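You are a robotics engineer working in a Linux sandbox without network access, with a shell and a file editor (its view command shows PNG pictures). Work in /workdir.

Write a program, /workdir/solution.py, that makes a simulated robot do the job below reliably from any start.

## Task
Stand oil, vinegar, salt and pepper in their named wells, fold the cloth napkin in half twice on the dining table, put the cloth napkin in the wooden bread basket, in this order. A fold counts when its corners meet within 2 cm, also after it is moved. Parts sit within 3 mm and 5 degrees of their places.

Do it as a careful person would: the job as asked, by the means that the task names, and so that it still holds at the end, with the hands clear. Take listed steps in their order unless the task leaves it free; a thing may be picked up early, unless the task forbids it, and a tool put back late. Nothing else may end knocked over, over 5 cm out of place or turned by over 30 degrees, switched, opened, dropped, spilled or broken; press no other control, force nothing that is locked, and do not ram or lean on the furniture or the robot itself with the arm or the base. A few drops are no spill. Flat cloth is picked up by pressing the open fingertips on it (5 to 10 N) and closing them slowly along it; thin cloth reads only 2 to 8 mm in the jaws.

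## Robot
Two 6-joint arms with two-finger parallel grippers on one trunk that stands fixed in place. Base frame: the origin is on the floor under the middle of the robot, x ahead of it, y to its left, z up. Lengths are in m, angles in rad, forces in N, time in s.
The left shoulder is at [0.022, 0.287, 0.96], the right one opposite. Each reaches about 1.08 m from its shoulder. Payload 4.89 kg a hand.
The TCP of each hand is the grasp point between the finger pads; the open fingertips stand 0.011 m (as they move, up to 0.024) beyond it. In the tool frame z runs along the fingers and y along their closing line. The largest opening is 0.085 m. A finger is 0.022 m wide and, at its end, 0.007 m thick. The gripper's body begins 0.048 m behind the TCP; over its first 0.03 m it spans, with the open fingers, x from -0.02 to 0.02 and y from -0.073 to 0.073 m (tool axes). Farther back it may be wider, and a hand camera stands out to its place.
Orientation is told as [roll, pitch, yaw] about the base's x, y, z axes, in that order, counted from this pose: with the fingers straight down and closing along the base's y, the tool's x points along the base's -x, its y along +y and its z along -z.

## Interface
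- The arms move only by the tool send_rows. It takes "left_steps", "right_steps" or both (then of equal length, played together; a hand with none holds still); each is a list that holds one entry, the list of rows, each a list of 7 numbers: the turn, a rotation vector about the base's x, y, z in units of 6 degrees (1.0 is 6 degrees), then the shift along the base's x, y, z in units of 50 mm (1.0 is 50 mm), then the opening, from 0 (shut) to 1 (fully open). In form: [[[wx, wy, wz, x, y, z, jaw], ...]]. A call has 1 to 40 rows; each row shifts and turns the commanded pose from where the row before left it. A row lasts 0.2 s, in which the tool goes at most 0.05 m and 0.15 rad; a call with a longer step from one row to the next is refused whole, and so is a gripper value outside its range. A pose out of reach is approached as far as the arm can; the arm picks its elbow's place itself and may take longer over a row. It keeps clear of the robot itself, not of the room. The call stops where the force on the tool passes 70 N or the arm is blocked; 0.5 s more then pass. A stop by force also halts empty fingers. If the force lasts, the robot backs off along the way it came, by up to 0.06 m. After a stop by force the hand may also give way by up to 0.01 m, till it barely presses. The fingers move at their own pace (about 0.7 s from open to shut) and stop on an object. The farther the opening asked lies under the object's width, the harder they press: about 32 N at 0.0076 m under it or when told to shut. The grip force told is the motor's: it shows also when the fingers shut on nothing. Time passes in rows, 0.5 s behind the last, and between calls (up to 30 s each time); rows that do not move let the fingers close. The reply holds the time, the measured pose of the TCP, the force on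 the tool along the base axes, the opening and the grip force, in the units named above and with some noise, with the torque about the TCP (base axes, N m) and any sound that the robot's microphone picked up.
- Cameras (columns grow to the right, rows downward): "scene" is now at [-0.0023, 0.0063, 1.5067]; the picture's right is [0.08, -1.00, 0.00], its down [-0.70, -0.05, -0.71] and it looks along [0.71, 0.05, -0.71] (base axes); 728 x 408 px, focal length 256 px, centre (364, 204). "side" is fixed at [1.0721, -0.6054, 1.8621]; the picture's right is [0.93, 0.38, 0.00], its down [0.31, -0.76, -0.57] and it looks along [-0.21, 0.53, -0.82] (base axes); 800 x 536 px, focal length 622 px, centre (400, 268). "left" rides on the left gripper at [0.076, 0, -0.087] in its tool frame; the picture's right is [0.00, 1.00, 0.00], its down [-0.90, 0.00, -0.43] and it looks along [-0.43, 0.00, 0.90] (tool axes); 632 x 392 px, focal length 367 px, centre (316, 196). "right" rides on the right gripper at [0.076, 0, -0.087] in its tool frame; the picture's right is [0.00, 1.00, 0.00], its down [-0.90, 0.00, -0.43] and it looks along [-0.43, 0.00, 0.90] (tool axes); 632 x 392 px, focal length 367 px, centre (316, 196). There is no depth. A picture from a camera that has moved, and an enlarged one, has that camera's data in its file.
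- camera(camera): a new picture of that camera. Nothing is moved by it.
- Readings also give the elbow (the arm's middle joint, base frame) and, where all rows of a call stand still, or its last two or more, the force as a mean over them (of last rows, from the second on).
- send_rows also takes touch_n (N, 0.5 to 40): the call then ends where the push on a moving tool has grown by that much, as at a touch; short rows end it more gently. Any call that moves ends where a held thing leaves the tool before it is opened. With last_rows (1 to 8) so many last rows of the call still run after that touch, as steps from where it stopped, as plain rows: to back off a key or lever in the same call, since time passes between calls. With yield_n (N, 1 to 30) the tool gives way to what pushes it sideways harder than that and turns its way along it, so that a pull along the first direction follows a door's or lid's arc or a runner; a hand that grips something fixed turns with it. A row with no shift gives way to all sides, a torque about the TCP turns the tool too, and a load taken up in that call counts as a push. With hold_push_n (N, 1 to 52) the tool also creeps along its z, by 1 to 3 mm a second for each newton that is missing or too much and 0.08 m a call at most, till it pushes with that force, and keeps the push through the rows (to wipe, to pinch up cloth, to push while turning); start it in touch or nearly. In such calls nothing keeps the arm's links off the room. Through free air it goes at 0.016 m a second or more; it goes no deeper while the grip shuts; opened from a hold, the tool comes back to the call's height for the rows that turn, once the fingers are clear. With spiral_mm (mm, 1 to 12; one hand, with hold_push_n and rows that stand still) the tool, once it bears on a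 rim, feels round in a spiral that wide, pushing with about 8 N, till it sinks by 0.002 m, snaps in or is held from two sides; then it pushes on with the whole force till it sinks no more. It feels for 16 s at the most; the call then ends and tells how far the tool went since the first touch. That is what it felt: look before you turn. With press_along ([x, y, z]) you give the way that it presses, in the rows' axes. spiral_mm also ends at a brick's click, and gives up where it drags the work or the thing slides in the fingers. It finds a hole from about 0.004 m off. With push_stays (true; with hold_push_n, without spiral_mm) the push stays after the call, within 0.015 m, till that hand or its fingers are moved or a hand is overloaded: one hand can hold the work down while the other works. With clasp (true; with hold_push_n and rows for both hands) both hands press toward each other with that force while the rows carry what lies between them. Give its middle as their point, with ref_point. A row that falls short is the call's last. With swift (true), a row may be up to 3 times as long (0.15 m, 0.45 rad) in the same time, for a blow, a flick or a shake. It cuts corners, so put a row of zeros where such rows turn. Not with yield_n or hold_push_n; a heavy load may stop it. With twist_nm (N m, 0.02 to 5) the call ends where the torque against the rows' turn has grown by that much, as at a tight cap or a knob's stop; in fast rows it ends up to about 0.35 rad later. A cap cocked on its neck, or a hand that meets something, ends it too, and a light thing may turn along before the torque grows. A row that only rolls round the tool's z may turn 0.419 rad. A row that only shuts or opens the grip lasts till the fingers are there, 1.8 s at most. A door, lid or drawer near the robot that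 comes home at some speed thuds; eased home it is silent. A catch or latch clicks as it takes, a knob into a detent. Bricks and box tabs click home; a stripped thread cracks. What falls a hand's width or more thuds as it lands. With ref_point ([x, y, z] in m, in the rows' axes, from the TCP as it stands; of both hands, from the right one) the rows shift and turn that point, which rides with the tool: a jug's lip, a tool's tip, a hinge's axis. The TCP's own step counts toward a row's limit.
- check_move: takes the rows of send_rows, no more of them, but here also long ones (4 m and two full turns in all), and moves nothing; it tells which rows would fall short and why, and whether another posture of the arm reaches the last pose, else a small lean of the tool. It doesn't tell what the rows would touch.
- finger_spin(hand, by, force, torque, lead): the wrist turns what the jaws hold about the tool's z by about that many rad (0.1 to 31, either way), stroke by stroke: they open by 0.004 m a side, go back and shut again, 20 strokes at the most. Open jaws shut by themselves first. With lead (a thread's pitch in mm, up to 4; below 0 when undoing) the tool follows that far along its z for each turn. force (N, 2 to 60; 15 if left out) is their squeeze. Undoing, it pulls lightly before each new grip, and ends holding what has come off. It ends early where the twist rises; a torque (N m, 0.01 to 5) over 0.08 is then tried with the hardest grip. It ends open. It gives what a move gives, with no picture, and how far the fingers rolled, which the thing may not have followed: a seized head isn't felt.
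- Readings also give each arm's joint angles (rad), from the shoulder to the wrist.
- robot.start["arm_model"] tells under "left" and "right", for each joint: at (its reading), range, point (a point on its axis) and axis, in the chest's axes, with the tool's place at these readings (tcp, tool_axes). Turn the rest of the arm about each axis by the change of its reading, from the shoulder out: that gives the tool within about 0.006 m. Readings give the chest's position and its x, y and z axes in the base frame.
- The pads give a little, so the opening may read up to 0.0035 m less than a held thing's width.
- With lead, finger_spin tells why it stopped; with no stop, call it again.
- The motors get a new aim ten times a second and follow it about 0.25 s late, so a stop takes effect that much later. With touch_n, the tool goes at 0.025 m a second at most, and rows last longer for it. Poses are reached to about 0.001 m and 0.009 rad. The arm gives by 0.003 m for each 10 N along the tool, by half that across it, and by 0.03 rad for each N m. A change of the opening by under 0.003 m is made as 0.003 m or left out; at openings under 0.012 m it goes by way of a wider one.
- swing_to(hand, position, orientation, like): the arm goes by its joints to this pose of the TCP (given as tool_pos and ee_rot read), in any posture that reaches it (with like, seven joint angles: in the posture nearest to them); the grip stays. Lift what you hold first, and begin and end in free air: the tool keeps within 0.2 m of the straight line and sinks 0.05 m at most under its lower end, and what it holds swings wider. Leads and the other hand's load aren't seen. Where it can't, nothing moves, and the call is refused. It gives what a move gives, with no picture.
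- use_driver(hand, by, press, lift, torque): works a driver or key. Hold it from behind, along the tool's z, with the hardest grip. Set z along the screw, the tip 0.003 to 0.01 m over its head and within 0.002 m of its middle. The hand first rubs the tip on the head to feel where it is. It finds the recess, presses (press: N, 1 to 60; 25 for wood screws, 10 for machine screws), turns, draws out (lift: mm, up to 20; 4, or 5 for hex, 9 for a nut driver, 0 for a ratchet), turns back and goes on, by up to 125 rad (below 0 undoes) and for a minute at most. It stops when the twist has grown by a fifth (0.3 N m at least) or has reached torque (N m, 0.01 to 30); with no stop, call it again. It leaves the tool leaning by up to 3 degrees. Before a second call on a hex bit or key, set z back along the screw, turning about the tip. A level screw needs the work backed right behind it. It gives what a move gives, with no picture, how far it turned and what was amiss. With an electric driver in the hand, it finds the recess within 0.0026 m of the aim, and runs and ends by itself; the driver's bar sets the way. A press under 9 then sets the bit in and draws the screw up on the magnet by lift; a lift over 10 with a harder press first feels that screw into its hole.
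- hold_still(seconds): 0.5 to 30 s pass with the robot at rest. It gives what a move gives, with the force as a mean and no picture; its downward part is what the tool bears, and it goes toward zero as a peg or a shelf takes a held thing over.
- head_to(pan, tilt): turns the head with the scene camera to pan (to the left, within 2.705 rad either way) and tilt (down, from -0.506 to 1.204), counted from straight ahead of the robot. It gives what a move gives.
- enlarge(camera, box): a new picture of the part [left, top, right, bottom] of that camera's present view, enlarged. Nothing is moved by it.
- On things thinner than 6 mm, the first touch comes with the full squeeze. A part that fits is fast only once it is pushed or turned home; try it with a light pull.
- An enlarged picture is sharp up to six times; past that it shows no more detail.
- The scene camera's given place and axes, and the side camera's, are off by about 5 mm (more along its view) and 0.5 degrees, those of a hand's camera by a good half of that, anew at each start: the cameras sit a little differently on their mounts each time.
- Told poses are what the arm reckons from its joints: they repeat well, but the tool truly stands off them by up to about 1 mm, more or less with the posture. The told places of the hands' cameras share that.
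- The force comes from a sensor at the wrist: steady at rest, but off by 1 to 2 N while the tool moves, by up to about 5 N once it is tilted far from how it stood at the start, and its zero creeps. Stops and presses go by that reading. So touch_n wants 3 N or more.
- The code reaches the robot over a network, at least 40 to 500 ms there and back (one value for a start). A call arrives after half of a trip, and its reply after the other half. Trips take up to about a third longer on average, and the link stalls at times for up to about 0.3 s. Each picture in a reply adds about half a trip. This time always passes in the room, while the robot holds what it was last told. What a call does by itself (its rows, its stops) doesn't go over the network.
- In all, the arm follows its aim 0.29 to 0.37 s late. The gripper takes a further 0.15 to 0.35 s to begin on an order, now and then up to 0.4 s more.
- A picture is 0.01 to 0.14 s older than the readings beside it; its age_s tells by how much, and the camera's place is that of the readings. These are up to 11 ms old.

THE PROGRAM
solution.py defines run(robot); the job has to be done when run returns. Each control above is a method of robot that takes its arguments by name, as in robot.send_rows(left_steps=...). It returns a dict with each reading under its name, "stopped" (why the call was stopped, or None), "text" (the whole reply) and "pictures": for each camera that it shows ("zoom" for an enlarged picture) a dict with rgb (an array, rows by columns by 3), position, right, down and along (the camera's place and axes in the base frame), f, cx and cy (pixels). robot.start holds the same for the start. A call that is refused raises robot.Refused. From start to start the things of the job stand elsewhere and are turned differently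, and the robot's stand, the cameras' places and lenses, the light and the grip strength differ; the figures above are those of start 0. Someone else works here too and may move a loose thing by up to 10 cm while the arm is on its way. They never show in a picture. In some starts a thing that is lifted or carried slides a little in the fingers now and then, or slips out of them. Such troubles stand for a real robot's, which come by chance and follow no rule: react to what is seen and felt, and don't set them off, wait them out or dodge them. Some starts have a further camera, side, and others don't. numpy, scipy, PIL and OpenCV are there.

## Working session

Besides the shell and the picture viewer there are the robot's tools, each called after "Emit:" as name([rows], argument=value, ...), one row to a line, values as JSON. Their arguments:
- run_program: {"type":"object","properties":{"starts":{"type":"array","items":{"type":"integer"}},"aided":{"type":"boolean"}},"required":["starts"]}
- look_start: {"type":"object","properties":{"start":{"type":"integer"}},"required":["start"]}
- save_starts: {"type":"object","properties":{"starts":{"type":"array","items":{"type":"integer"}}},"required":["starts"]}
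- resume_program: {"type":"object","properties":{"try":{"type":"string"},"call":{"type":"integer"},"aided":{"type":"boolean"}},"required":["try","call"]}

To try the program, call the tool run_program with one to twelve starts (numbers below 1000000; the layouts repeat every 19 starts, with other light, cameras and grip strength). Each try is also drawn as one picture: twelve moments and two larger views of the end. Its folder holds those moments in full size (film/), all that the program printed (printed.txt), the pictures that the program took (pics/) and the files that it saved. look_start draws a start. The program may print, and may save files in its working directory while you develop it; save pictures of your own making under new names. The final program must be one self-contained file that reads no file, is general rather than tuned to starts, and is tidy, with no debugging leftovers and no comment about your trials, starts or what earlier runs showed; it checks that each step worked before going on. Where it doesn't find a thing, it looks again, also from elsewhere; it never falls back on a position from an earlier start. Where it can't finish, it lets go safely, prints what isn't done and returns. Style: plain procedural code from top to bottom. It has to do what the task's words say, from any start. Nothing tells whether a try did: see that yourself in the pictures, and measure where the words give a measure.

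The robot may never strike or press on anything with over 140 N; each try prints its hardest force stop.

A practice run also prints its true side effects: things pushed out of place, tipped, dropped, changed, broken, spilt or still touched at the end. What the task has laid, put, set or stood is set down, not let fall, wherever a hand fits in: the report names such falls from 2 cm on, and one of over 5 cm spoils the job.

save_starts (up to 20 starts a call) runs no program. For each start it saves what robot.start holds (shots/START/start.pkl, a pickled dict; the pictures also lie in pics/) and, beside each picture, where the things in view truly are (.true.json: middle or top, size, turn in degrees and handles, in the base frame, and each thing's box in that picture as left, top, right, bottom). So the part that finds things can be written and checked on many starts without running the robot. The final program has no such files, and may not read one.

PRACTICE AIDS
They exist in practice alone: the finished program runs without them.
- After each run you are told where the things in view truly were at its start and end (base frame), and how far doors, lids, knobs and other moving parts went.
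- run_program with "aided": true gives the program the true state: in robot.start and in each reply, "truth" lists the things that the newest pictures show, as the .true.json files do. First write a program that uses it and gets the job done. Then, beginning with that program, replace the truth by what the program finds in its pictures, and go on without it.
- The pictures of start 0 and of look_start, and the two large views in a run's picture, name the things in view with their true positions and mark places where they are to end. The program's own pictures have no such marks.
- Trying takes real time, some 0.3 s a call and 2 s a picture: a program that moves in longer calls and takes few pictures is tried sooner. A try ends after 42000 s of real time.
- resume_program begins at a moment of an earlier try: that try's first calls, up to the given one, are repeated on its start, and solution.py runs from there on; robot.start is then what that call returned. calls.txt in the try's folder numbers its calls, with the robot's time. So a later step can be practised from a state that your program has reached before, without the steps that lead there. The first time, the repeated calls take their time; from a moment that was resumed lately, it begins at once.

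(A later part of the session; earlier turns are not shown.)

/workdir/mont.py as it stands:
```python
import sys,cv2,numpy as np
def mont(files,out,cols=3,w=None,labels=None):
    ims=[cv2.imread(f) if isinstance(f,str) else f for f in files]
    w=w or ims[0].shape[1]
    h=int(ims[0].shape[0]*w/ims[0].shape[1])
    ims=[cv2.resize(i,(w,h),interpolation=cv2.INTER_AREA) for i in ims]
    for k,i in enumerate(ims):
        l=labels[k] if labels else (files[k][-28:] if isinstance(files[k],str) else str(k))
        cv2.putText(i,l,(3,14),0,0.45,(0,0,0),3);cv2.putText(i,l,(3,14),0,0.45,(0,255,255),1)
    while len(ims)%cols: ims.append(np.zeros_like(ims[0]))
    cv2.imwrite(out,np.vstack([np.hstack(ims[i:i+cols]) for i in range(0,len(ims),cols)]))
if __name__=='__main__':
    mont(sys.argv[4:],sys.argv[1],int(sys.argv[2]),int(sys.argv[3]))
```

Emit:
run_program(starts=[1,2,3,6,16,44], aided=true)

```text
start 1: the program ran to its end; ended at 291 s after 165 calls; force stops 0; side effects: none; picture: runs/012_start1/film.png
truly, at the start (base frame, m): oil cruet middle [0.925, -0.285, 0.816], turned 0.0 degrees; vinegar cruet middle [0.85, -0.195, 0.816], turned 0.0 degrees; salt cellar middle [0.925, -0.195, 0.803], turned 0.0 degrees; pepper pot middle [0.85, -0.285, 0.803], turned 0.0 degrees; cloth napkin middle [0.821, 0.051, 0.751], its own corners [[0.686, -0.125, 0.751], [0.985, -0.085, 0.751], [0.952, 0.217, 0.751], [0.651, 0.177, 0.751]], 100% lying open; dining table top [1.0, 0.05, 0.75], turned 0.0 degrees; wooden bread basket top [0.828, 0.387, 0.754], turned -104.0 degrees; cruet stand middle [0.72, -0.24, 0.779], turned -90.0 degrees; cruet board middle [0.8, -0.24, 0.758], turned -90.0 degrees; wooden bread basket middle [0.828, 0.387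, 0.77], turned -104.0 degrees
truly, at the end (base frame, m): oil cruet middle [0.762, -0.204, 0.824], turned 0.0 degrees; vinegar cruet middle [0.761, -0.276, 0.824], turned 0.0 degrees; salt cellar middle [0.692, -0.205, 0.811], turned 6.0 degrees; pepper pot middle [0.692, -0.276, 0.811], turned 0.0 degrees; cloth napkin middle [0.833, 0.385, 0.758], its own corners [[0.884, 0.285, 0.755], [0.889, 0.298, 0.76], [0.877, 0.291, 0.755], [0.879, 0.298, 0.756]], 25% lying open; dining table top [1.0, 0.05, 0.75], turned 0.0 degrees; wooden bread basket top [0.828, 0.387, 0.754], turned -104.0 degrees; cruet stand middle [0.72, -0.24, 0.779], turned -90.0 degrees; wooden bread basket middle [0.828, 0.387, 0.77], turned -104.0 degrees; cruet board middle [0.8, -0.24, 0.758], turned -90.0 degrees
truly, parts that move: green mailer right front ear turns from 90 (shut) to 0 (open) degrees: -0 at the start, -0 to -0 on the way, -0 at the end; green mailer front wall turns from 90 (shut) to 0 (open) degrees: 0 at the start, 0 to 0 on the way, 0 at the end; green mailer left front ear turns from 90 (shut) to 0 (open) degrees: -0 at the start, -0 to -0 on the way, -0 at the end
All done.

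start 2: the program ran to its end; ended at 160 s after 116 calls; force stops 0; side effects: none; picture: runs/012_start2/film.png
truly, at the start (base frame, m): oil cruet middle [0.925, -0.285, 0.816], turned 0.0 degrees; vinegar cruet middle [0.85, -0.195, 0.816], turned 0.0 degrees; salt cellar middle [0.925, -0.195, 0.803], turned 0.0 degrees; pepper pot middle [0.85, -0.285, 0.803], turned 0.0 degrees; cloth napkin middle [0.821, 0.051, 0.751], its own corners [[0.686, -0.125, 0.751], [0.985, -0.085, 0.751], [0.952, 0.217, 0.751], [0.651, 0.177, 0.751]], 100% lying open; dining table top [1.0, 0.05, 0.75], turned 0.0 degrees; wooden bread basket top [0.8, 0.367, 0.754], turned -72.0 degrees; cruet stand middle [0.72, -0.24, 0.779], turned -90.0 degrees; cruet board middle [0.8, -0.24, 0.758], turned -90.0 degrees
truly, at the end (base frame, m): oil cruet middle [0.762, -0.204, 0.824], turned 3.0 degrees; vinegar cruet middle [0.762, -0.276, 0.824], turned 0.0 degrees; salt cellar middle [0.692, -0.204, 0.811], turned 0.0 degrees; pepper pot middle [0.938, -0.305, 0.786], turned 79.0 degrees; cloth napkin middle [0.821, 0.051, 0.751], its own corners [[0.686, -0.125, 0.751], [0.985, -0.085, 0.751], [0.952, 0.217, 0.751], [0.651, 0.177, 0.751]], 100% lying open; dining table top [1.0, 0.05, 0.75], turned 0.0 degrees; wooden bread basket top [0.8, 0.367, 0.754], turned -72.0 degrees; cruet stand middle [0.72, -0.24, 0.779], turned -90.0 degrees; wooden bread basket middle [0.8, 0.367, 0.77], turned -72.0 degrees; cruet board middle [0.8, -0.24, 0.758], turned -90.0 degrees
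Stopped: the pepper was not found standing.
Not done: pepper, first fold, second fold, napkin in the basket

start 3: the program ran to its end; ended at 146 s after 72 calls; force stops 0; side effects: none; picture: runs/012_start3/film.png
truly, at the start (base frame, m): oil cruet middle [0.925, -0.285, 0.816], turned 0.0 degrees; vinegar cruet middle [0.85, -0.195, 0.816], turned 0.0 degrees; salt cellar middle [0.925, -0.195, 0.803], turned 0.0 degrees; pepper pot middle [0.85, -0.285, 0.803], turned 0.0 degrees; cloth napkin middle [0.821, 0.051, 0.751], its own corners [[0.686, -0.125, 0.751], [0.985, -0.085, 0.751], [0.952, 0.217, 0.751], [0.651, 0.177, 0.751]], 100% lying open; dining table top [1.0, 0.05, 0.75], turned 0.0 degrees; wooden bread basket top [0.808, 0.389, 0.754], turned -73.0 degrees; cruet stand middle [0.72, -0.24, 0.779], turned -90.0 degrees; cruet board middle [0.8, -0.24, 0.758], turned -90.0 degrees
truly, at the end (base frame, m): oil cruet middle [0.925, -0.285, 0.816], turned 0.0 degrees; vinegar cruet middle [0.85, -0.195, 0.816], turned 0.0 degrees; salt cellar middle [0.925, -0.195, 0.803], turned 0.0 degrees; pepper pot middle [0.85, -0.285, 0.803], turned 0.0 degrees; cloth napkin middle [0.813, 0.388, 0.758], its own corners [[0.913, 0.338, 0.755], [0.908, 0.344, 0.76], [0.899, 0.333, 0.755], [0.898, 0.34, 0.756]], 25% lying open; dining table top [1.0, 0.05, 0.75], turned 0.0 degrees; wooden bread basket top [0.808, 0.389, 0.754], turned -73.0 degrees; cruet stand middle [0.72, -0.24, 0.779], turned -90.0 degrees; wooden bread basket middle [0.808, 0.389, 0.77], turned -73.0 degrees; cruet board middle [0.8, -0.24, 0.758], turned -90.0 degrees
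truly, parts that move: green mailer right front ear turns from 90 (shut) to 0 (open) degrees: -0 at the start, -0 to -0 on the way, -0 at the end; green mailer front wall turns from 90 (shut) to 0 (open) degrees: 0 at the start, 0 to 0 on the way, 0 at the end; green mailer left front ear turns from 90 (shut) to 0 (open) degrees: -0 at the start, -0 to -0 on the way, -0 at the end
Not done: oil, vinegar, salt, pepper

start 6: the program ran to its end; ended at 135 s after 66 calls; force stops 0; side effects: none; picture: runs/012_start6/film.png
truly, at the start (base frame, m): oil cruet middle [0.925, -0.285, 0.816], turned 0.0 degrees; vinegar cruet middle [0.85, -0.195, 0.816], turned 0.0 degrees; salt cellar middle [0.925, -0.195, 0.803], turned 0.0 degrees; pepper pot middle [0.85, -0.285, 0.803], turned 0.0 degrees; cloth napkin middle [0.821, 0.051, 0.751], its own corners [[0.686, -0.125, 0.751], [0.985, -0.085, 0.751], [0.951, 0.217, 0.751], [0.651, 0.177, 0.751]], 100% lying open; dining table top [1.0, 0.05, 0.75], turned 0.0 degrees; wooden bread basket top [0.793, 0.338, 0.754], turned -101.0 degrees; cruet stand middle [0.72, -0.24, 0.779], turned -90.0 degrees; wooden bread basket middle [0.793, 0.338, 0.77], turned -101.0 degrees; cruet board middle [0.8, -0.24, 0.758], turned -90.0 degrees
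truly, at the end (base frame, m): oil cruet middle [0.925, -0.285, 0.816], turned 0.0 degrees; vinegar cruet middle [0.85, -0.195, 0.816], turned 0.0 degrees; salt cellar middle [0.925, -0.195, 0.803], turned 0.0 degrees; pepper pot middle [0.85, -0.285, 0.803], turned 0.0 degrees; cloth napkin middle [0.834, 0.045, 0.751], its own corners [[0.701, -0.127, 0.751], [0.975, -0.097, 0.751], [0.965, 0.203, 0.751], [0.671, 0.176, 0.751]], 96% lying open; dining table top [1.0, 0.05, 0.75], turned 0.0 degrees; wooden bread basket top [0.799, 0.365, 0.754], turned -100.0 degrees; cruet stand middle [0.72, -0.24, 0.779], turned -90.0 degrees; wooden bread basket middle [0.799, 0.365, 0.77], turned -100.0 degrees; cruet board middle [0.8, -0.24, 0.758], turned -90.0 degrees
truly, parts that move: green mailer left front ear turns from 90 (shut) to 0 (open) degrees: -0 at the start, -0 to -0 on the way, -0 at the end; green mailer front wall turns from 90 (shut) to 0 (open) degrees: 0 at the start, 0 to 0 on the way, 0 at the end
Stopped: the napkin could not be picked up for the first fold.
Not done: oil, vinegar, salt, pepper, first fold, second fold, napkin in the basket

start 16: the program ran to its end; ended at 164 s after 87 calls; force stops 0; side effects: none; picture: runs/012_start16/film.png
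truly, at the start (base frame, m): oil cruet middle [0.925, -0.285, 0.816], turned 0.0 degrees; vinegar cruet middle [0.85, -0.195, 0.816], turned 0.0 degrees; salt cellar middle [0.925, -0.195, 0.803], turned 0.0 degrees; pepper pot middle [0.85, -0.285, 0.803], turned 0.0 degrees; cloth napkin middle [0.821, 0.051, 0.751], its own corners [[0.686, -0.125, 0.751], [0.985, -0.085, 0.751], [0.951, 0.217, 0.751], [0.651, 0.177, 0.751]], 100% lying open; dining table top [1.0, 0.05, 0.75], turned 0.0 degrees; wooden bread basket top [0.787, 0.354, 0.754], turned -113.0 degrees; cruet stand middle [0.72, -0.24, 0.779], turned -90.0 degrees; cruet board middle [0.8, -0.24, 0.758], turned -90.0 degrees
truly, at the end (base frame, m): oil cruet middle [0.925, -0.285, 0.816], turned 0.0 degrees; vinegar cruet middle [0.85, -0.195, 0.816], turned 0.0 degrees; salt cellar middle [0.925, -0.195, 0.803], turned 0.0 degrees; pepper pot middle [0.85, -0.285, 0.803], turned 0.0 degrees; cloth napkin middle [0.794, 0.366, 0.758], its own corners [[0.84, 0.264, 0.755], [0.839, 0.271, 0.76], [0.828, 0.27, 0.755], [0.833, 0.276, 0.755]], 25% lying open; dining table top [1.0, 0.05, 0.75], turned 0.0 degrees; wooden bread basket top [0.791, 0.367, 0.754], turned -112.0 degrees; cruet stand middle [0.72, -0.24, 0.779], turned -90.0 degrees; wooden bread basket middle [0.791, 0.367, 0.77], turned -112.0 degrees; cruet board middle [0.8, -0.24, 0.758], turned -90.0 degrees
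truly, parts that move: green mailer left front ear turns from 90 (shut) to 0 (open) degrees: -0 at the start, -0 to -0 on the way, -0 at the end; green mailer front wall turns from 90 (shut) to 0 (open) degrees: 0 at the start, 0 to 0 on the way, 0 at the end; green mailer right front ear turns from 90 (shut) to 0 (open) degrees: -0 at the start, -0 to -0 on the way, -0 at the end
Not done: oil, vinegar, salt, pepper

start 44: the program ran to its end; ended at 277 s after 164 calls; force stops 0; side effects: none; picture: runs/012_start44/film.png
truly, at the start (base frame, m): oil cruet middle [0.925, -0.285, 0.816], turned 0.0 degrees; vinegar cruet middle [0.85, -0.195, 0.816], turned 0.0 degrees; salt cellar middle [0.925, -0.195, 0.803], turned 0.0 degrees; pepper pot middle [0.85, -0.285, 0.803], turned 0.0 degrees; cloth napkin middle [0.821, 0.051, 0.751], its own corners [[0.686, -0.125, 0.751], [0.985, -0.085, 0.751], [0.951, 0.217, 0.751], [0.651, 0.177, 0.751]], 100% lying open; dining table top [1.0, 0.05, 0.75], turned 0.0 degrees; wooden bread basket top [0.793, 0.338, 0.754], turned -101.0 degrees; cruet stand middle [0.72, -0.24, 0.779], turned -90.0 degrees; cruet board middle [0.8, -0.24, 0.758], turned -90.0 degrees; wooden bread basket middle [0.793, 0.338, 0.77], turned -101.0 degrees
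truly, at the end (base frame, m): oil cruet middle [0.763, -0.203, 0.824], turned 0.0 degrees; vinegar cruet middle [0.762, -0.275, 0.824], turned 0.0 degrees; salt cellar middle [0.692, -0.203, 0.811], turned 5.0 degrees; pepper pot middle [0.692, -0.276, 0.811], turned 0.0 degrees; cloth napkin middle [0.768, 0.0, 0.76], its own corners [[0.823, -0.036, 0.751], [0.818, -0.052, 0.764], [0.837, -0.044, 0.752], [0.761, 0.03, 0.751]], 25% lying open; dining table top [1.0, 0.05, 0.75], turned 0.0 degrees; wooden bread basket top [0.798, 0.367, 0.754], turned -100.0 degrees; cruet stand middle [0.72, -0.24, 0.779], turned -90.0 degrees; wooden bread basket middle [0.798, 0.367, 0.77], turned -100.0 degrees; cruet board middle [0.8, -0.24, 0.758], turned -90.0 degrees
truly, parts that move: green mailer left front ear turns from 90 (shut) to 0 (open) degrees: -0 at the start, -0 to -0 on the way, -0 at the end; green mailer front wall turns from 90 (shut) to 0 (open) degrees: 0 at the start, 0 to 0 on the way, 0 at the end; green mailer right front ear turns from 90 (shut) to 0 (open) degrees: -0 at the start, -0 to -0 on the way, -0 at the end
Stopped: the napkin does not lie folded to a quarter.
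Not done: second fold, napkin in the basket
```

```bash
cd /workdir; cut -c1-230 runs/012_start1/log.txt
```

```text
  18.3 #13 w53  calibrate left -> [[0.6872,-0.1222,0.7522],[0.9828,-0.082,0.7522],[0.9498,0.2156,0.7522],[0.6524,0.1777,0.7522]]
   mount [-0.0005  0.0017 -0.0008 -0.0036  0.0043 -0.0004]
  18.3 #13 w53 find_table  -> [[0.6872,-0.1222,0.7522],[0.9828,-0.082,0.7522],[0.9498,0.2156,0.7522],[0.6524,0.1777,0.7522]]
  34.9 #24 w102  calibrate right -> [[0.7617,-0.2054,0.7936],[0.6919,-0.2768,0.7936],[0.7614,-0.2769,0.7936],[0.6922,-0.2053,0.7936]]
   mount [ 0.0002 -0.0038 -0.0006  0.0005 -0.0034  0.0057]
  34.9 #24 w102 find_stand  -> {oil:[0.7617,-0.2054,0.7936], pepper:[0.6919,-0.2768,0.7936], vinegar:[0.7614,-0.2769,0.7936], salt:[0.6922,-0.2053,0.7936]}
  38.5 #26 w112 find_well oil -> [0.7621,-0.2052,0.7936]
  40.8 #28 w120 find_bottles  -> None
  40.8 #28 w121  plan_carry  -> (0.0000, 0.0000, [[0.9238,-0.2865,0.8696],[0.8591,-0.3547,0.8696],[0.7944,-0.3222,0.8696],[0.7621,-0.2052,0.8696]])
  49.1 #32 w147  measure_bottle oil -> [0.9247,-0.2864,0.8659]
   TRUE oil {'centre': [0.925, -0.285, 0.816], 'size': [0.04, 0.04, 0.1], 'yaw': 0.0, 'tilt': 0, 'foot_top_z': [0.766, 0.866]}
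  49.1 #32 w147  plan_carry  -> (0.0000, 0.0000, [[0.9247,-0.2864,0.8696],[0.8601,-0.3547,0.8696],[0.7951,-0.3222,0.8696],[0.7621,-0.2052,0.8696]])
  56.0 #36 w166  grip_bottle oil -> [0.0003,0.0,-0.0656]
  60.5 #39 w185  carry_bottle  -> True
  67.3 #43    stopped: stopped in row 9 (right hand): the force on the tool changed by as much as was asked; the commanded pose now l [('right', [0.7614, -0.2054, 0.8403], [0.2, 0.1, 0.8])]
  67.3 #43 w215   lower_bottle  -> None
  67.3 #43 w215  seat_bottle  -> True
  72.0 #47 w231  not_in_their_wells  -> ()
  72.0 #47 w231 stand_bottle oil -> True
   TRUE oil {'centre': [0.762, -0.204, 0.824], 'size': [0.04, 0.04, 0.1], 'yaw': 0.0, 'tilt': 0, 'foot_top_z': [0.774, 0.874]}
  74.3 #49 w239 find_well vinegar -> [0.7619,-0.277,0.7936]
  77.0 #51 w248 find_bottles  -> None
  77.0 #51 w249  plan_carry  -> (-0.7854, 0.0000, [[0.8499,-0.1964,0.8696],[0.8367,-0.2085,0.8696],[0.8015,-0.2407,0.8696],[0.7619,-0.277,0.8696]])
  84.9 #55 w272  measure_bottle vinegar -> [0.8501,-0.1966,0.8655]
   TRUE vinegar {'centre': [0.85, -0.195, 0.816], 'size': [0.04, 0.04, 0.1], 'yaw': 0.0, 'tilt': 0, 'foot_top_z': [0.766, 0.866]}
  84.9 #55 w273  plan_carry  -> (-0.7854, 0.0000, [[0.8501,-0.1966,0.8696],[0.8501,-0.1966,0.8696],[0.8016,-0.2408,0.8696],[0.7619,-0.277,0.8696]])
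  92.2 #59 w296  grip_bottle vinegar -> [0.0007,-0.0,-0.0661]
  94.9 #61 w309  carry_bottle  -> True
 101.1 #65    stopped: stopped in row 9 (right hand): the force on the tool changed by as much as was asked; the commanded pose now l [('right', [0.7611, -0.2768, 0.8405], [0.0, -0.4, 0.4])]
 101.1 #65 w337   lower_bottle  -> None
 101.1 #65 w337  seat_bottle  -> True
 106.0 #69 w355  not_in_their_wells  -> ()
 106.0 #69 w355 stand_bottle vinegar -> True
   TRUE vinegar {'centre': [0.761, -0.276, 0.824], 'size': [0.04, 0.04, 0.1], 'yaw': 0.0, 'tilt': 0, 'foot_top_z': [0.774, 0.874]}
 107.7 #71 w361 find_well salt -> [0.6921,-0.2052,0.7936]
 109.9 #73 w369 find_bottles  -> None
 109.9 #73 w370  plan_carry  -> (0.0000, 0.0000, [[0.9245,-0.1968,0.8516],[0.8518,-0.1193,0.8516],[0.7472,-0.1231,0.8516],[0.6921,-0.2052,0.8516]])
 117.8 #77 w392  measure_bottle salt -> [0.925,-0.1965,0.8407]
   TRUE salt {'centre': [0.925, -0.195, 0.803], 'size': [0.04, 0.04, 0.075], 'yaw': 0.0, 'tilt': 0, 'foot_top_z': [0.766, 0.841]}
 117.8 #77 w392  plan_carry  -> (0.0000, 0.0000, [[0.925,-0.1965,0.8516],[0.8521,-0.1192,0.8516],[0.7473,-0.1231,0.8516],[0.6921,-0.2052,0.8516]])
 125.0 #81 w414  grip_bottle salt -> [0.0,-0.0,-0.0495]
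 130.1 #84 w436  carry_bottle  -> True
 134.3 #86    stopped: stopped in row 8 (right hand): the force on the tool changed by as much as was asked; the commanded pose now l [('right', [0.6921, -0.2052, 0.825], [0.4, -0.3, -0.1])]
 134.3 #86 w456   lower_bottle  -> None
 134.3 #86 w456  seat_bottle  -> True
 138.8 #90 w470  not_in_their_wells  -> ()
 138.8 #90 w470 stand_bottle salt -> True
   TRUE salt {'centre': [0.692, -0.205, 0.811], 'size': [0.04, 0.04, 0.075], 'yaw': 6.0, 'tilt': 0, 'foot_top_z': [0.774, 0.849]}
 140.3 #92 w475 find_well pepper -> [0.692,-0.2771,0.7936]
 142.1 #94 w481 find_bottles  -> None
 142.1 #94 w481  plan_carry  -> (0.5236, 0.0000, [[0.8498,-0.286,0.8516],[0.7991,-0.3432,0.8516],[0.728,-0.3392,0.8516],[0.692,-0.2771,0.8516]])
 148.7 #98 w502  measure_bottle pepper -> [0.8499,-0.2864,0.8406]
   TRUE pepper {'centre': [0.85, -0.285, 0.803], 'size': [0.04, 0.04, 0.075], 'yaw': 0.0, 'tilt': 0, 'foot_top_z': [0.766, 0.841]}
 148.7 #98 w502  plan_carry  -> (0.5236, 0.0000, [[0.8499,-0.2864,0.8516],[0.799,-0.3435,0.8516],[0.7279,-0.3393,0.8516],[0.692,-0.2771,0.8516]])
 155.5 #102 w522  grip_bottle pepper -> [-0.0002,-0.0,-0.0479]
 159.8 #105 w540  carry_bottle  -> True
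 166.0 #109    stopped: stopped in row 9 (right hand): the force on the tool changed by as much as was asked; the commanded pose now l [('right', [0.6922, -0.2762, 0.8227], [0.5, -0.2, 0.3])]
 166.0 #109 w567   lower_bottle  -> None
 166.0 #109 w567  seat_bottle  -> True
 170.7 #113 w584  not_in_their_wells  -> ()
 170.7 #113 w584 stand_bottle pepper -> True
   TRUE pepper {'centre': [0.692, -0.276, 0.811], 'size': [0.04, 0.04, 0.075], 'yaw': 0.0, 'tilt': 0, 'foot_top_z': [0.774, 0.849]}
 176.3 #116 w602   see_basket  -> None
 179.8 #118 w611   see_basket  -> ([0.8325,0.3877,0.7552], -0.2531)
 182.9 #120 w621   see_basket  -> ([0.8313,0.3869,0.7552], -0.2443)
 182.9 #120 w621  find_basket  -> ([0.8313,0.3869,0.7552], -0.2443)
 186.1 #122 w631  find_cloth  -> (<(1183, 3)>, <view>)
 186.1 #122 w631  touching_point  -> None
 186.1 #122 w631 clear_napkin  -> ([[0.6872,-0.1219,0.7522],[0.9838,-0.082,0.7522],[0.9487,0.2159,0.7522],[0.6531,0.1786,0.7522]], ([0.8313,0.3869,0.7552], -0.2443))
 190.1 #125 w643  corners_from_above  -> [[0.6875,-0.1247,0.7522],[0.9837,-0.0866,0.7522],[0.9501,0.2165,0.7522],[0.6519,0.178,0.7522]]
 202.2 #128 w785  pinch  -> True
   widths ('right', 0.002, 10.4, np.float64(0.7751)) ('left', 0.002, 6.4, np.float64(0.7741))
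 205.4 #129 w848  hoist  -> True
   widths ('right', 0.002, 10.4, np.float64(0.9225)) ('left', 0.002, 6.4, np.float64(0.9206))
 215.5 #133 w966  lay_down  -> None
 218.8 #134 w977 first_fold  -> ([0.7637,0.0388,0.7522], 0.2997)
 222.6 #136 w990   find_cloth  -> (<(894, 3)>, <view>)
 222.6 #136 w990   extent  -> ([0.7573,0.0435,0.7521], [0.1511,0.2956])
 222.6 #136 w990  measure_strip  -> ([0.7577,0.0397,0.7521], 0.1152)
GAP 1 NR-FR [ 2 -5] NL-FL [ 0 -5] FL-FR [-34 302] NL-NR [-36 302] top 0.767 max 309 C [[0.847, -0.107, 0.751], [0.845, -0.102, 0.753], [0.811, 0.2, 0.752], [0.811, 0.195, 0.751]]
 235.6 #140 w1145  pinch  -> True
   widths ('left', 0.0023, 20.1, np.float64(0.7793))
 238.2 #141 w1187  hoist  -> True
   widths ('left', 0.0023, 20.0, np.float64(0.939))
 247.8 #145 w1298  lay_down  -> None
 247.8 #145 w1298 second_fold  -> ([0.7589,0.0297,0.7521], [-0.1149,0.9934,0.0])
 250.6 #147 w1307   see_basket  -> ([0.8325,0.3877,0.7541], -0.2531)
 250.6 #147 w1307  find_basket  -> ([0.8325,0.3877,0.7541], -0.2531)
 253.9 #149 w1316   find_cloth  -> (<(594, 3)>, <view>)
 253.9 #149 w1316   extent  -> ([0.7577,0.0304,0.7521], [0.1483,0.1491])
 253.9 #149 w1316  measure_square  -> (<(594, 3)>, [0.7577,0.0304,0.7501], 0.0741)
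GAP 2 NR-FR [ 2 -9] NL-FL [-5 -2] FL-FR [-6  4] NL-NR [-13  11] top 0.773 max 17 C [[0.844, -0.046, 0.751], [0.842, -0.037, 0.755], [0.836, -0.033, 0.751], [0.831, -0.035, 0.751]]
 265.7 #152 w1471  pinch  -> True
   widths ('left', 0.004, 4.2, np.float64(0.7751))
 267.8 #153 w1515  hoist  -> True
   widths ('left', 0.0036, 3.6, np.float64(0.946))
 278.5 #157 w1756  lay_down  -> None
 280.2 #159 w1764   find_cloth  -> (<(560, 3)>, <view>)
 280.2 #159 w1764   extent  -> ([0.8331,0.3823,0.7561], [0.1336,0.1479])
 280.2 #159 w1764  measure_square  -> (<(560, 3)>, [0.8331,0.3823,0.7541], 0.0668)
GAP 3 NR-FR [ -5 -13] NL-FL [2 7] FL-FR [-12  -7] NL-NR [-5 13] top 0.782 max 14 C [[0.884, 0.285, 0.755], [0.889, 0.298, 0.76], [0.877, 0.291, 0.755], [0.879, 0.298, 0.756]]
 282.2 #161 w1771   see_basket  -> ([0.8313,0.3869,0.7541], -0.2443)
 282.2 #161 w1771  find_basket  -> ([0.8313,0.3869,0.7541], -0.2443)
 282.2 #161 w1771 stow_napkin  -> None
 287.5 #164 w1787 not_in_their_wells  -> ()
PRINT All done.
END wall 1796 cpu 11
```

```bash
cd /workdir && grep -n -A40 "stand_bottle salt" runs/012_start2/log.txt | cut -c1-260
```

```text
47: 128.3 #90 w447 stand_bottle salt -> True
48-   TRUE salt {'centre': [0.692, -0.204, 0.811], 'size': [0.04, 0.04, 0.075], 'yaw': 0.0, 'tilt': 0, 'foot_top_z': [0.774, 0.849]}
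49- 129.5 #92 w452 find_well pepper -> [0.6929,-0.2758,0.7939]
50- 131.2 #94 w458 find_bottles  -> None
51- 131.2 #94 w459  plan_carry  -> (0.5236, 0.0000, [[0.8511,-0.2847,0.8519],[0.8002,-0.342,0.8519],[0.7291,-0.338,0.8519],[0.6929,-0.2758,0.8519]])
52- 137.3 #98 w474  measure_bottle pepper -> [0.8512,-0.2849,0.841]
53-   TRUE pepper {'centre': [0.85, -0.285, 0.803], 'size': [0.04, 0.04, 0.075], 'yaw': 0.0, 'tilt': 0, 'foot_top_z': [0.766, 0.841]}
54- 137.3 #98 w474  plan_carry  -> (0.5236, 0.0000, [[0.8512,-0.2849,0.8519],[0.8003,-0.3421,0.8519],[0.729,-0.338,0.8519],[0.6929,-0.2758,0.8519]])
55- 141.5 #101 w489  grip_bottle pepper -> None
56- 141.5 #101 w489  carry_bottle  -> False
57- 144.5 #103 w497 stand_bottle pepper -> False
58-   TRUE pepper {'centre': [0.938, -0.305, 0.786], 'size': [0.04, 0.04, 0.075], 'yaw': 79.0, 'tilt': 90, 'foot_top_z': [0.761, 0.811]}
59- 146.2 #105 w503 find_well pepper -> [0.6931,-0.2758,0.7939]
60-PRINT Stopped: the pepper was not found standing.
61-PRINT Not done: pepper, first fold, second fold, napkin in the basket
62-END wall 547 cpu 9
```

```bash
cd /workdir && sed -n 94,106p runs/012_start2/calls.txt | cut -c1-200; ls runs/012_start2/pics | tail -12; ls runs/012_start2 runs/012_start2/film
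```

```text
94 131.2 s camera
95 134.2 s send_rows
96 134.3 s camera
97 137.3 s send_rows
98 137.3 s camera
99 138.4 s send_rows
100 141.5 s send_rows
101 141.6 s camera
102 143.0 s send_rows
103 144.5 s send_rows
104 146.2 s send_rows
105 146.3 s camera
106 148.1 s send_rows
127_right.json
127_right.png
129_right.json
129_right.png
131_right.json
131_right.png
133_right.json
133_right.png
136_right.json
136_right.png
138_right.json
138_right.png
runs/012_start2:
calls.txt
film
film.png
log.txt
pics
printed.txt
solution.py

runs/012_start2/film:
00_0s.png
01_14s.png
02_25s.png
03_46s.png
04_59s.png
05_71s.png
06_84s.png
07_97s.png
08_111s.png
09_131s.png
10_146s.png
11_160s.png
```

```bash
cd /workdir && ls runs/012_start2/pics/*.png | tail -14 | tr '\n' ' '; python3 mont.py my/a.png 3 560 $(ls runs/012_start2/pics/*.png | tail -12 | head -9)
```

```text
runs/012_start2/pics/091_right.png runs/012_start2/pics/095_right.png runs/012_start2/pics/109_right.png runs/012_start2/pics/111_right.png runs/012_start2/pics/114_right.png runs/012_start2/pics/116_right.png runs/012_start2/pics/118_right.png runs/012_start2/pics/122_right.png runs/012_start2/pics/127_right.png runs/012_start2/pics/129_right.png runs/012_start2/pics/131_right.png runs/012_start2/pics/133_right.png runs/012_start2/pics/136_right.png runs/012_start2/pics/138_right.png 
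```

View /workdir/my/a.png

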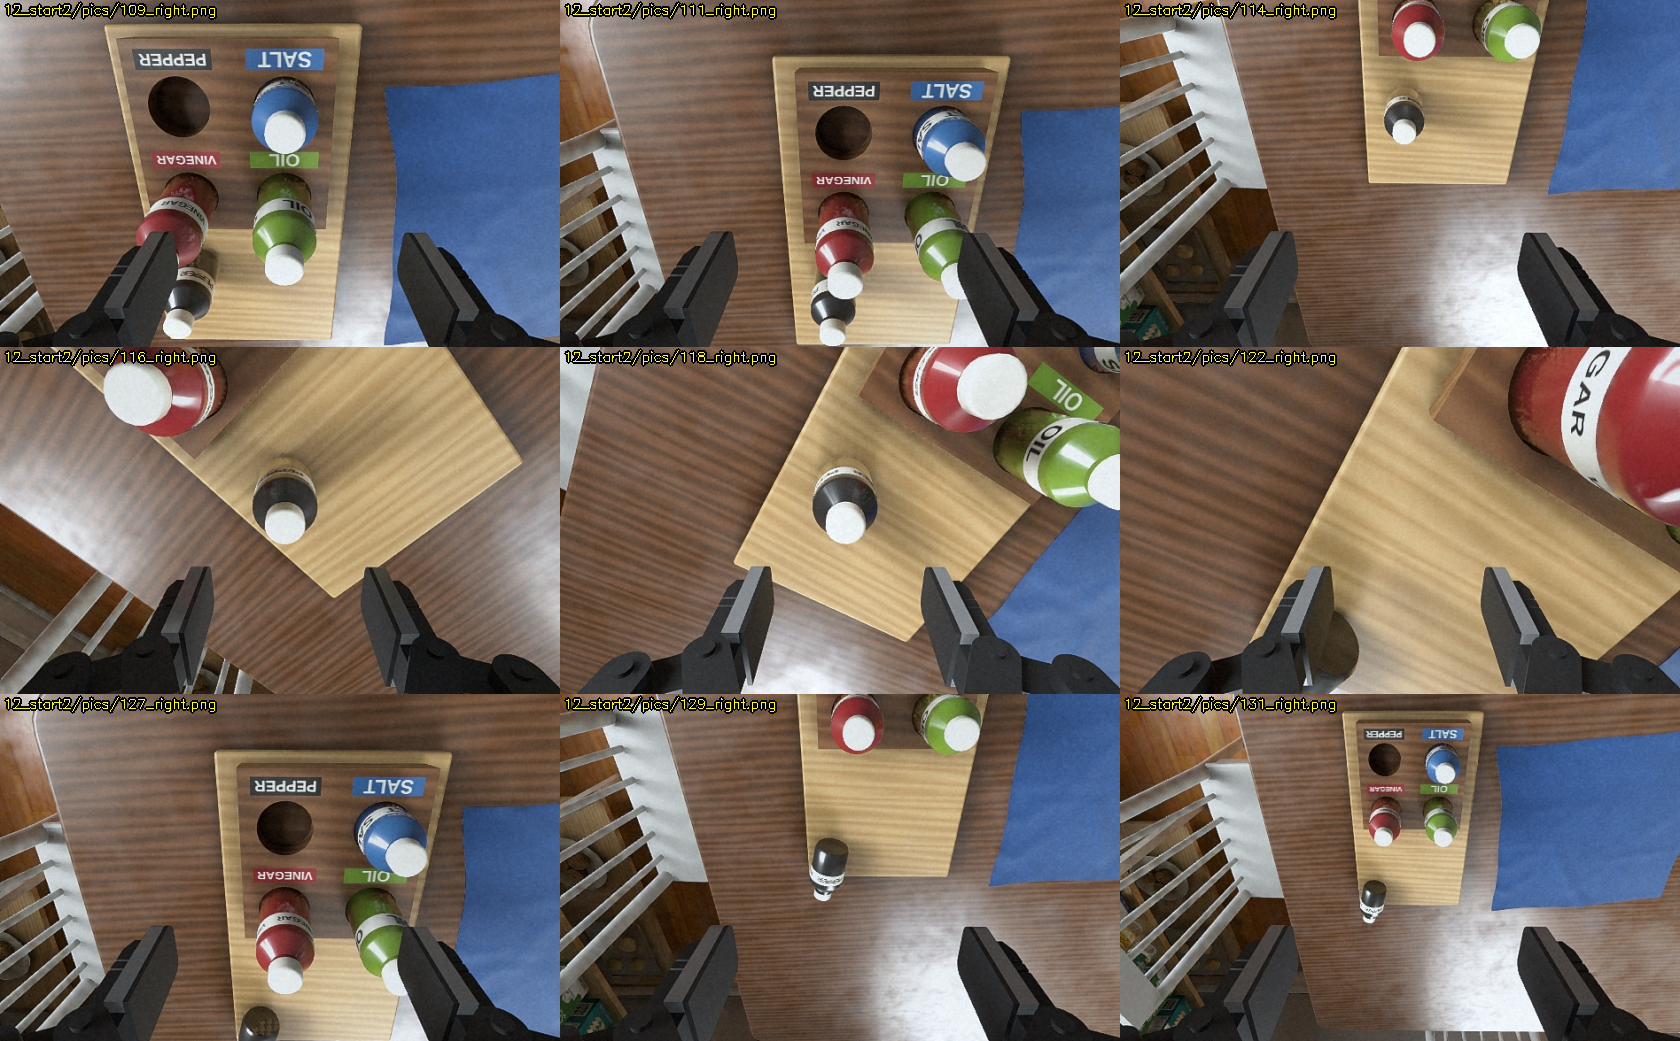

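```bash
cd /workdir && for s in 6 44; do echo == $s; sed -n '/find_basket/,$p' runs/012_start$s/log.txt | grep -v -e see_basket -e find_cloth| cut -c1-230; done; grep -h GAP runs/012_start{3,16}/log.txt | cut -c1-110; grep -h -e widths runs/012_start{3,16}/log.txt
```

```text
== 6
  51.1 #29 w149  find_basket  -> ([0.7964,0.3399,0.7547], -0.2007)
  54.5 #31 w160  touching_point  -> [0.8823,0.205,0.7547]
  76.0 #41    stopped: stopped in row 4 (right hand): the held thing left the tool; the commanded pose is now the measured one [('left', [0.8493, 0.4491, 0.8649], [-0.6, 0.2, -0.5]), ('right', [0.887, -0.0521, 0.8432], [0.5, 0.8, 
  82.3 #43 w440  push_basket_off  -> None
  85.0 #45 w451  find_basket  -> ([0.8018,0.3674,0.7547], -0.1658)
  88.6 #47 w461  touching_point  -> None
  88.6 #47 w461 clear_napkin  -> ([[0.7027,-0.1231,0.7517],[0.9995,-0.0933,0.7517],[0.9634,0.2034,0.7517],[0.6725,0.1782,0.7517]], ([0.8018,0.3674,0.7547], -0.1658))
  94.3 #50 w477  corners_from_above  -> None
 107.9 #56 w514  corners_from_above  -> None
 122.5 #62 w555  corners_from_above  -> None
PRINT Stopped: the napkin could not be picked up for the first fold.
PRINT Not done: oil, vinegar, salt, pepper, first fold, second fold, napkin in the basket
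END wall 589 cpu 3
== 44
 164.5 #118 w552  find_basket  -> ([0.7972,0.3387,0.7542], -0.2007)
 167.2 #120 w560  touching_point  -> [0.8831,0.2039,0.7542]
 192.7 #132 w784  push_basket_off  -> None
 195.0 #134 w794  find_basket  -> ([0.8026,0.3662,0.7542], -0.1745)
 197.7 #136 w804  touching_point  -> None
 197.7 #136 w804 clear_napkin  -> ([[0.6852,-0.1123,0.7512],[0.9827,-0.0873,0.7512],[0.9621,0.2036,0.7512],[0.6752,0.1895,0.7512]], ([0.8026,0.3662,0.7542], -0.1745))
 201.3 #139 w819  corners_from_above  -> [[0.6848,-0.1119,0.7512],[0.9843,-0.0866,0.7512],[0.9636,0.2053,0.7512],[0.6744,0.1895,0.7512]]
 217.5 #142 w999  pinch  -> True
   widths ('right', 0.002, 10.0, np.float64(0.7752)) ('left', 0.002, 21.1, np.float64(0.7747))
 219.8 #143 w1034  hoist  -> True
   widths ('right', 0.002, 9.6, np.float64(0.9189)) ('left', 0.002, 21.2, np.float64(0.9191))
 229.1 #147 w1146  lay_down  -> None
 232.6 #148 w1156 first_fold  -> ([0.7719,0.0453,0.7512], 0.2950)
 236.3 #150 w1168   extent  -> ([0.7695,0.0448,0.7525], [0.1487,0.2929])
 236.3 #150 w1168  measure_strip  -> ([0.7697,0.0401,0.7525], 0.0543)
GAP 1 NR-FR [ 3 -7] NL-FL [ 2 -5] FL-FR [-17 301] NL-NR [-18 303] top 0.76 max 309 C [[0.849, -0.11, 0.751], [0.846, -0.103, 0.753], [0.829, 0.198, 0.751], [0.831, 0.193, 0.751]]
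 254.9 #154 w1379  pinch  -> True
   widths ('left', 0.0053, 6.2, np.float64(0.7791))
 257.2 #155 w1414  hoist  -> True
   widths ('left', 0.0053, 7.3, np.float64(0.9382))
 266.9 #159 w1520  lay_down  -> None
 266.9 #159 w1520 second_fold  -> ([0.7703,0.0301,0.7525], [-0.0543,0.9985,0.0])
 269.5 #161 w1531  find_basket  -> ([0.8016,0.3664,0.7545], -0.1745)
 273.5 #163 w1544   extent  -> ([0.7725,0.0078,0.7525], [0.1796,0.1273])
PRINT Stopped: the napkin does not lie folded to a quarter.
PRINT Not done: second fold, napkin in the basket
END wall 1558 cpu 10
GAP 1 NR-FR [ 2 -4] NL-FL [-1 -5] FL-FR [-33 302] NL-NR [-36 301] top 0.762 max 308 C [[0.849, -0.106, 0.751],
GAP 2 NR-FR [ 3 -6] NL-FL [-3 -2] FL-FR [-3  6] NL-NR [-9 10] top 0.771 max 13 C [[0.844, -0.04, 0.751], [0.84
GAP 3 NR-FR [ 5 -6] NL-FL [-1  7] FL-FR [ -9 -11] NL-NR [-15   2] top 0.779 max 15 C [[0.913, 0.338, 0.755], [
GAP 1 NR-FR [ 1 -5] NL-FL [ 0 -4] FL-FR [-30 302] NL-NR [-31 303] top 0.763 max 309 C [[0.846, -0.109, 0.751],
GAP 2 NR-FR [  1 -10] NL-FL [-5 -9] FL-FR [-5 11] NL-NR [-11  12] top 0.776 max 22 C [[0.836, -0.048, 0.751], 
GAP 3 NR-FR [ 1 -7] NL-FL [5 6] FL-FR [-11  -1] NL-NR [-7 12] top 0.778 max 14 C [[0.84, 0.264, 0.755], [0.839
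   widths ('right', 0.002, 18.5, np.float64(0.7754)) ('left', 0.002, 13.0, np.float64(0.7748))
   widths ('right', 0.002, 18.0, np.float64(0.9227)) ('left', 0.002, 13.5, np.float64(0.9232))
   widths ('left', 0.0024, 33.9, np.float64(0.78))
   widths ('left', 0.0024, 34.2, np.float64(0.94))
   widths ('left', 0.0041, 8.3, np.float64(0.7757))
   widths ('left', 0.0036, 8.0, np.float64(0.9461))
   widths ('right', 0.002, 19.9, np.float64(0.7746)) ('left', 0.002, 9.2, np.float64(0.775))
   widths ('right', 0.002, 19.7, np.float64(0.9219)) ('left', 0.002, 8.9, np.float64(0.9236))
   widths ('left', 0.0024, 28.2, np.float64(0.7801))
   widths ('left', 0.0024, 28.1, np.float64(0.9406))
   widths ('left', 0.004, 27.4, np.float64(0.776))
   widths ('left', 0.004, 28.0, np.float64(0.9463))
```

```bash
cd /workdir && python3 mont.py my/a.png 3 560 $(ls runs/012_start6/pics/*.png | tail -13 | head -6) $(ls runs/012_start44/pics/*.png | tail -6)
```

```text
(no output)
```

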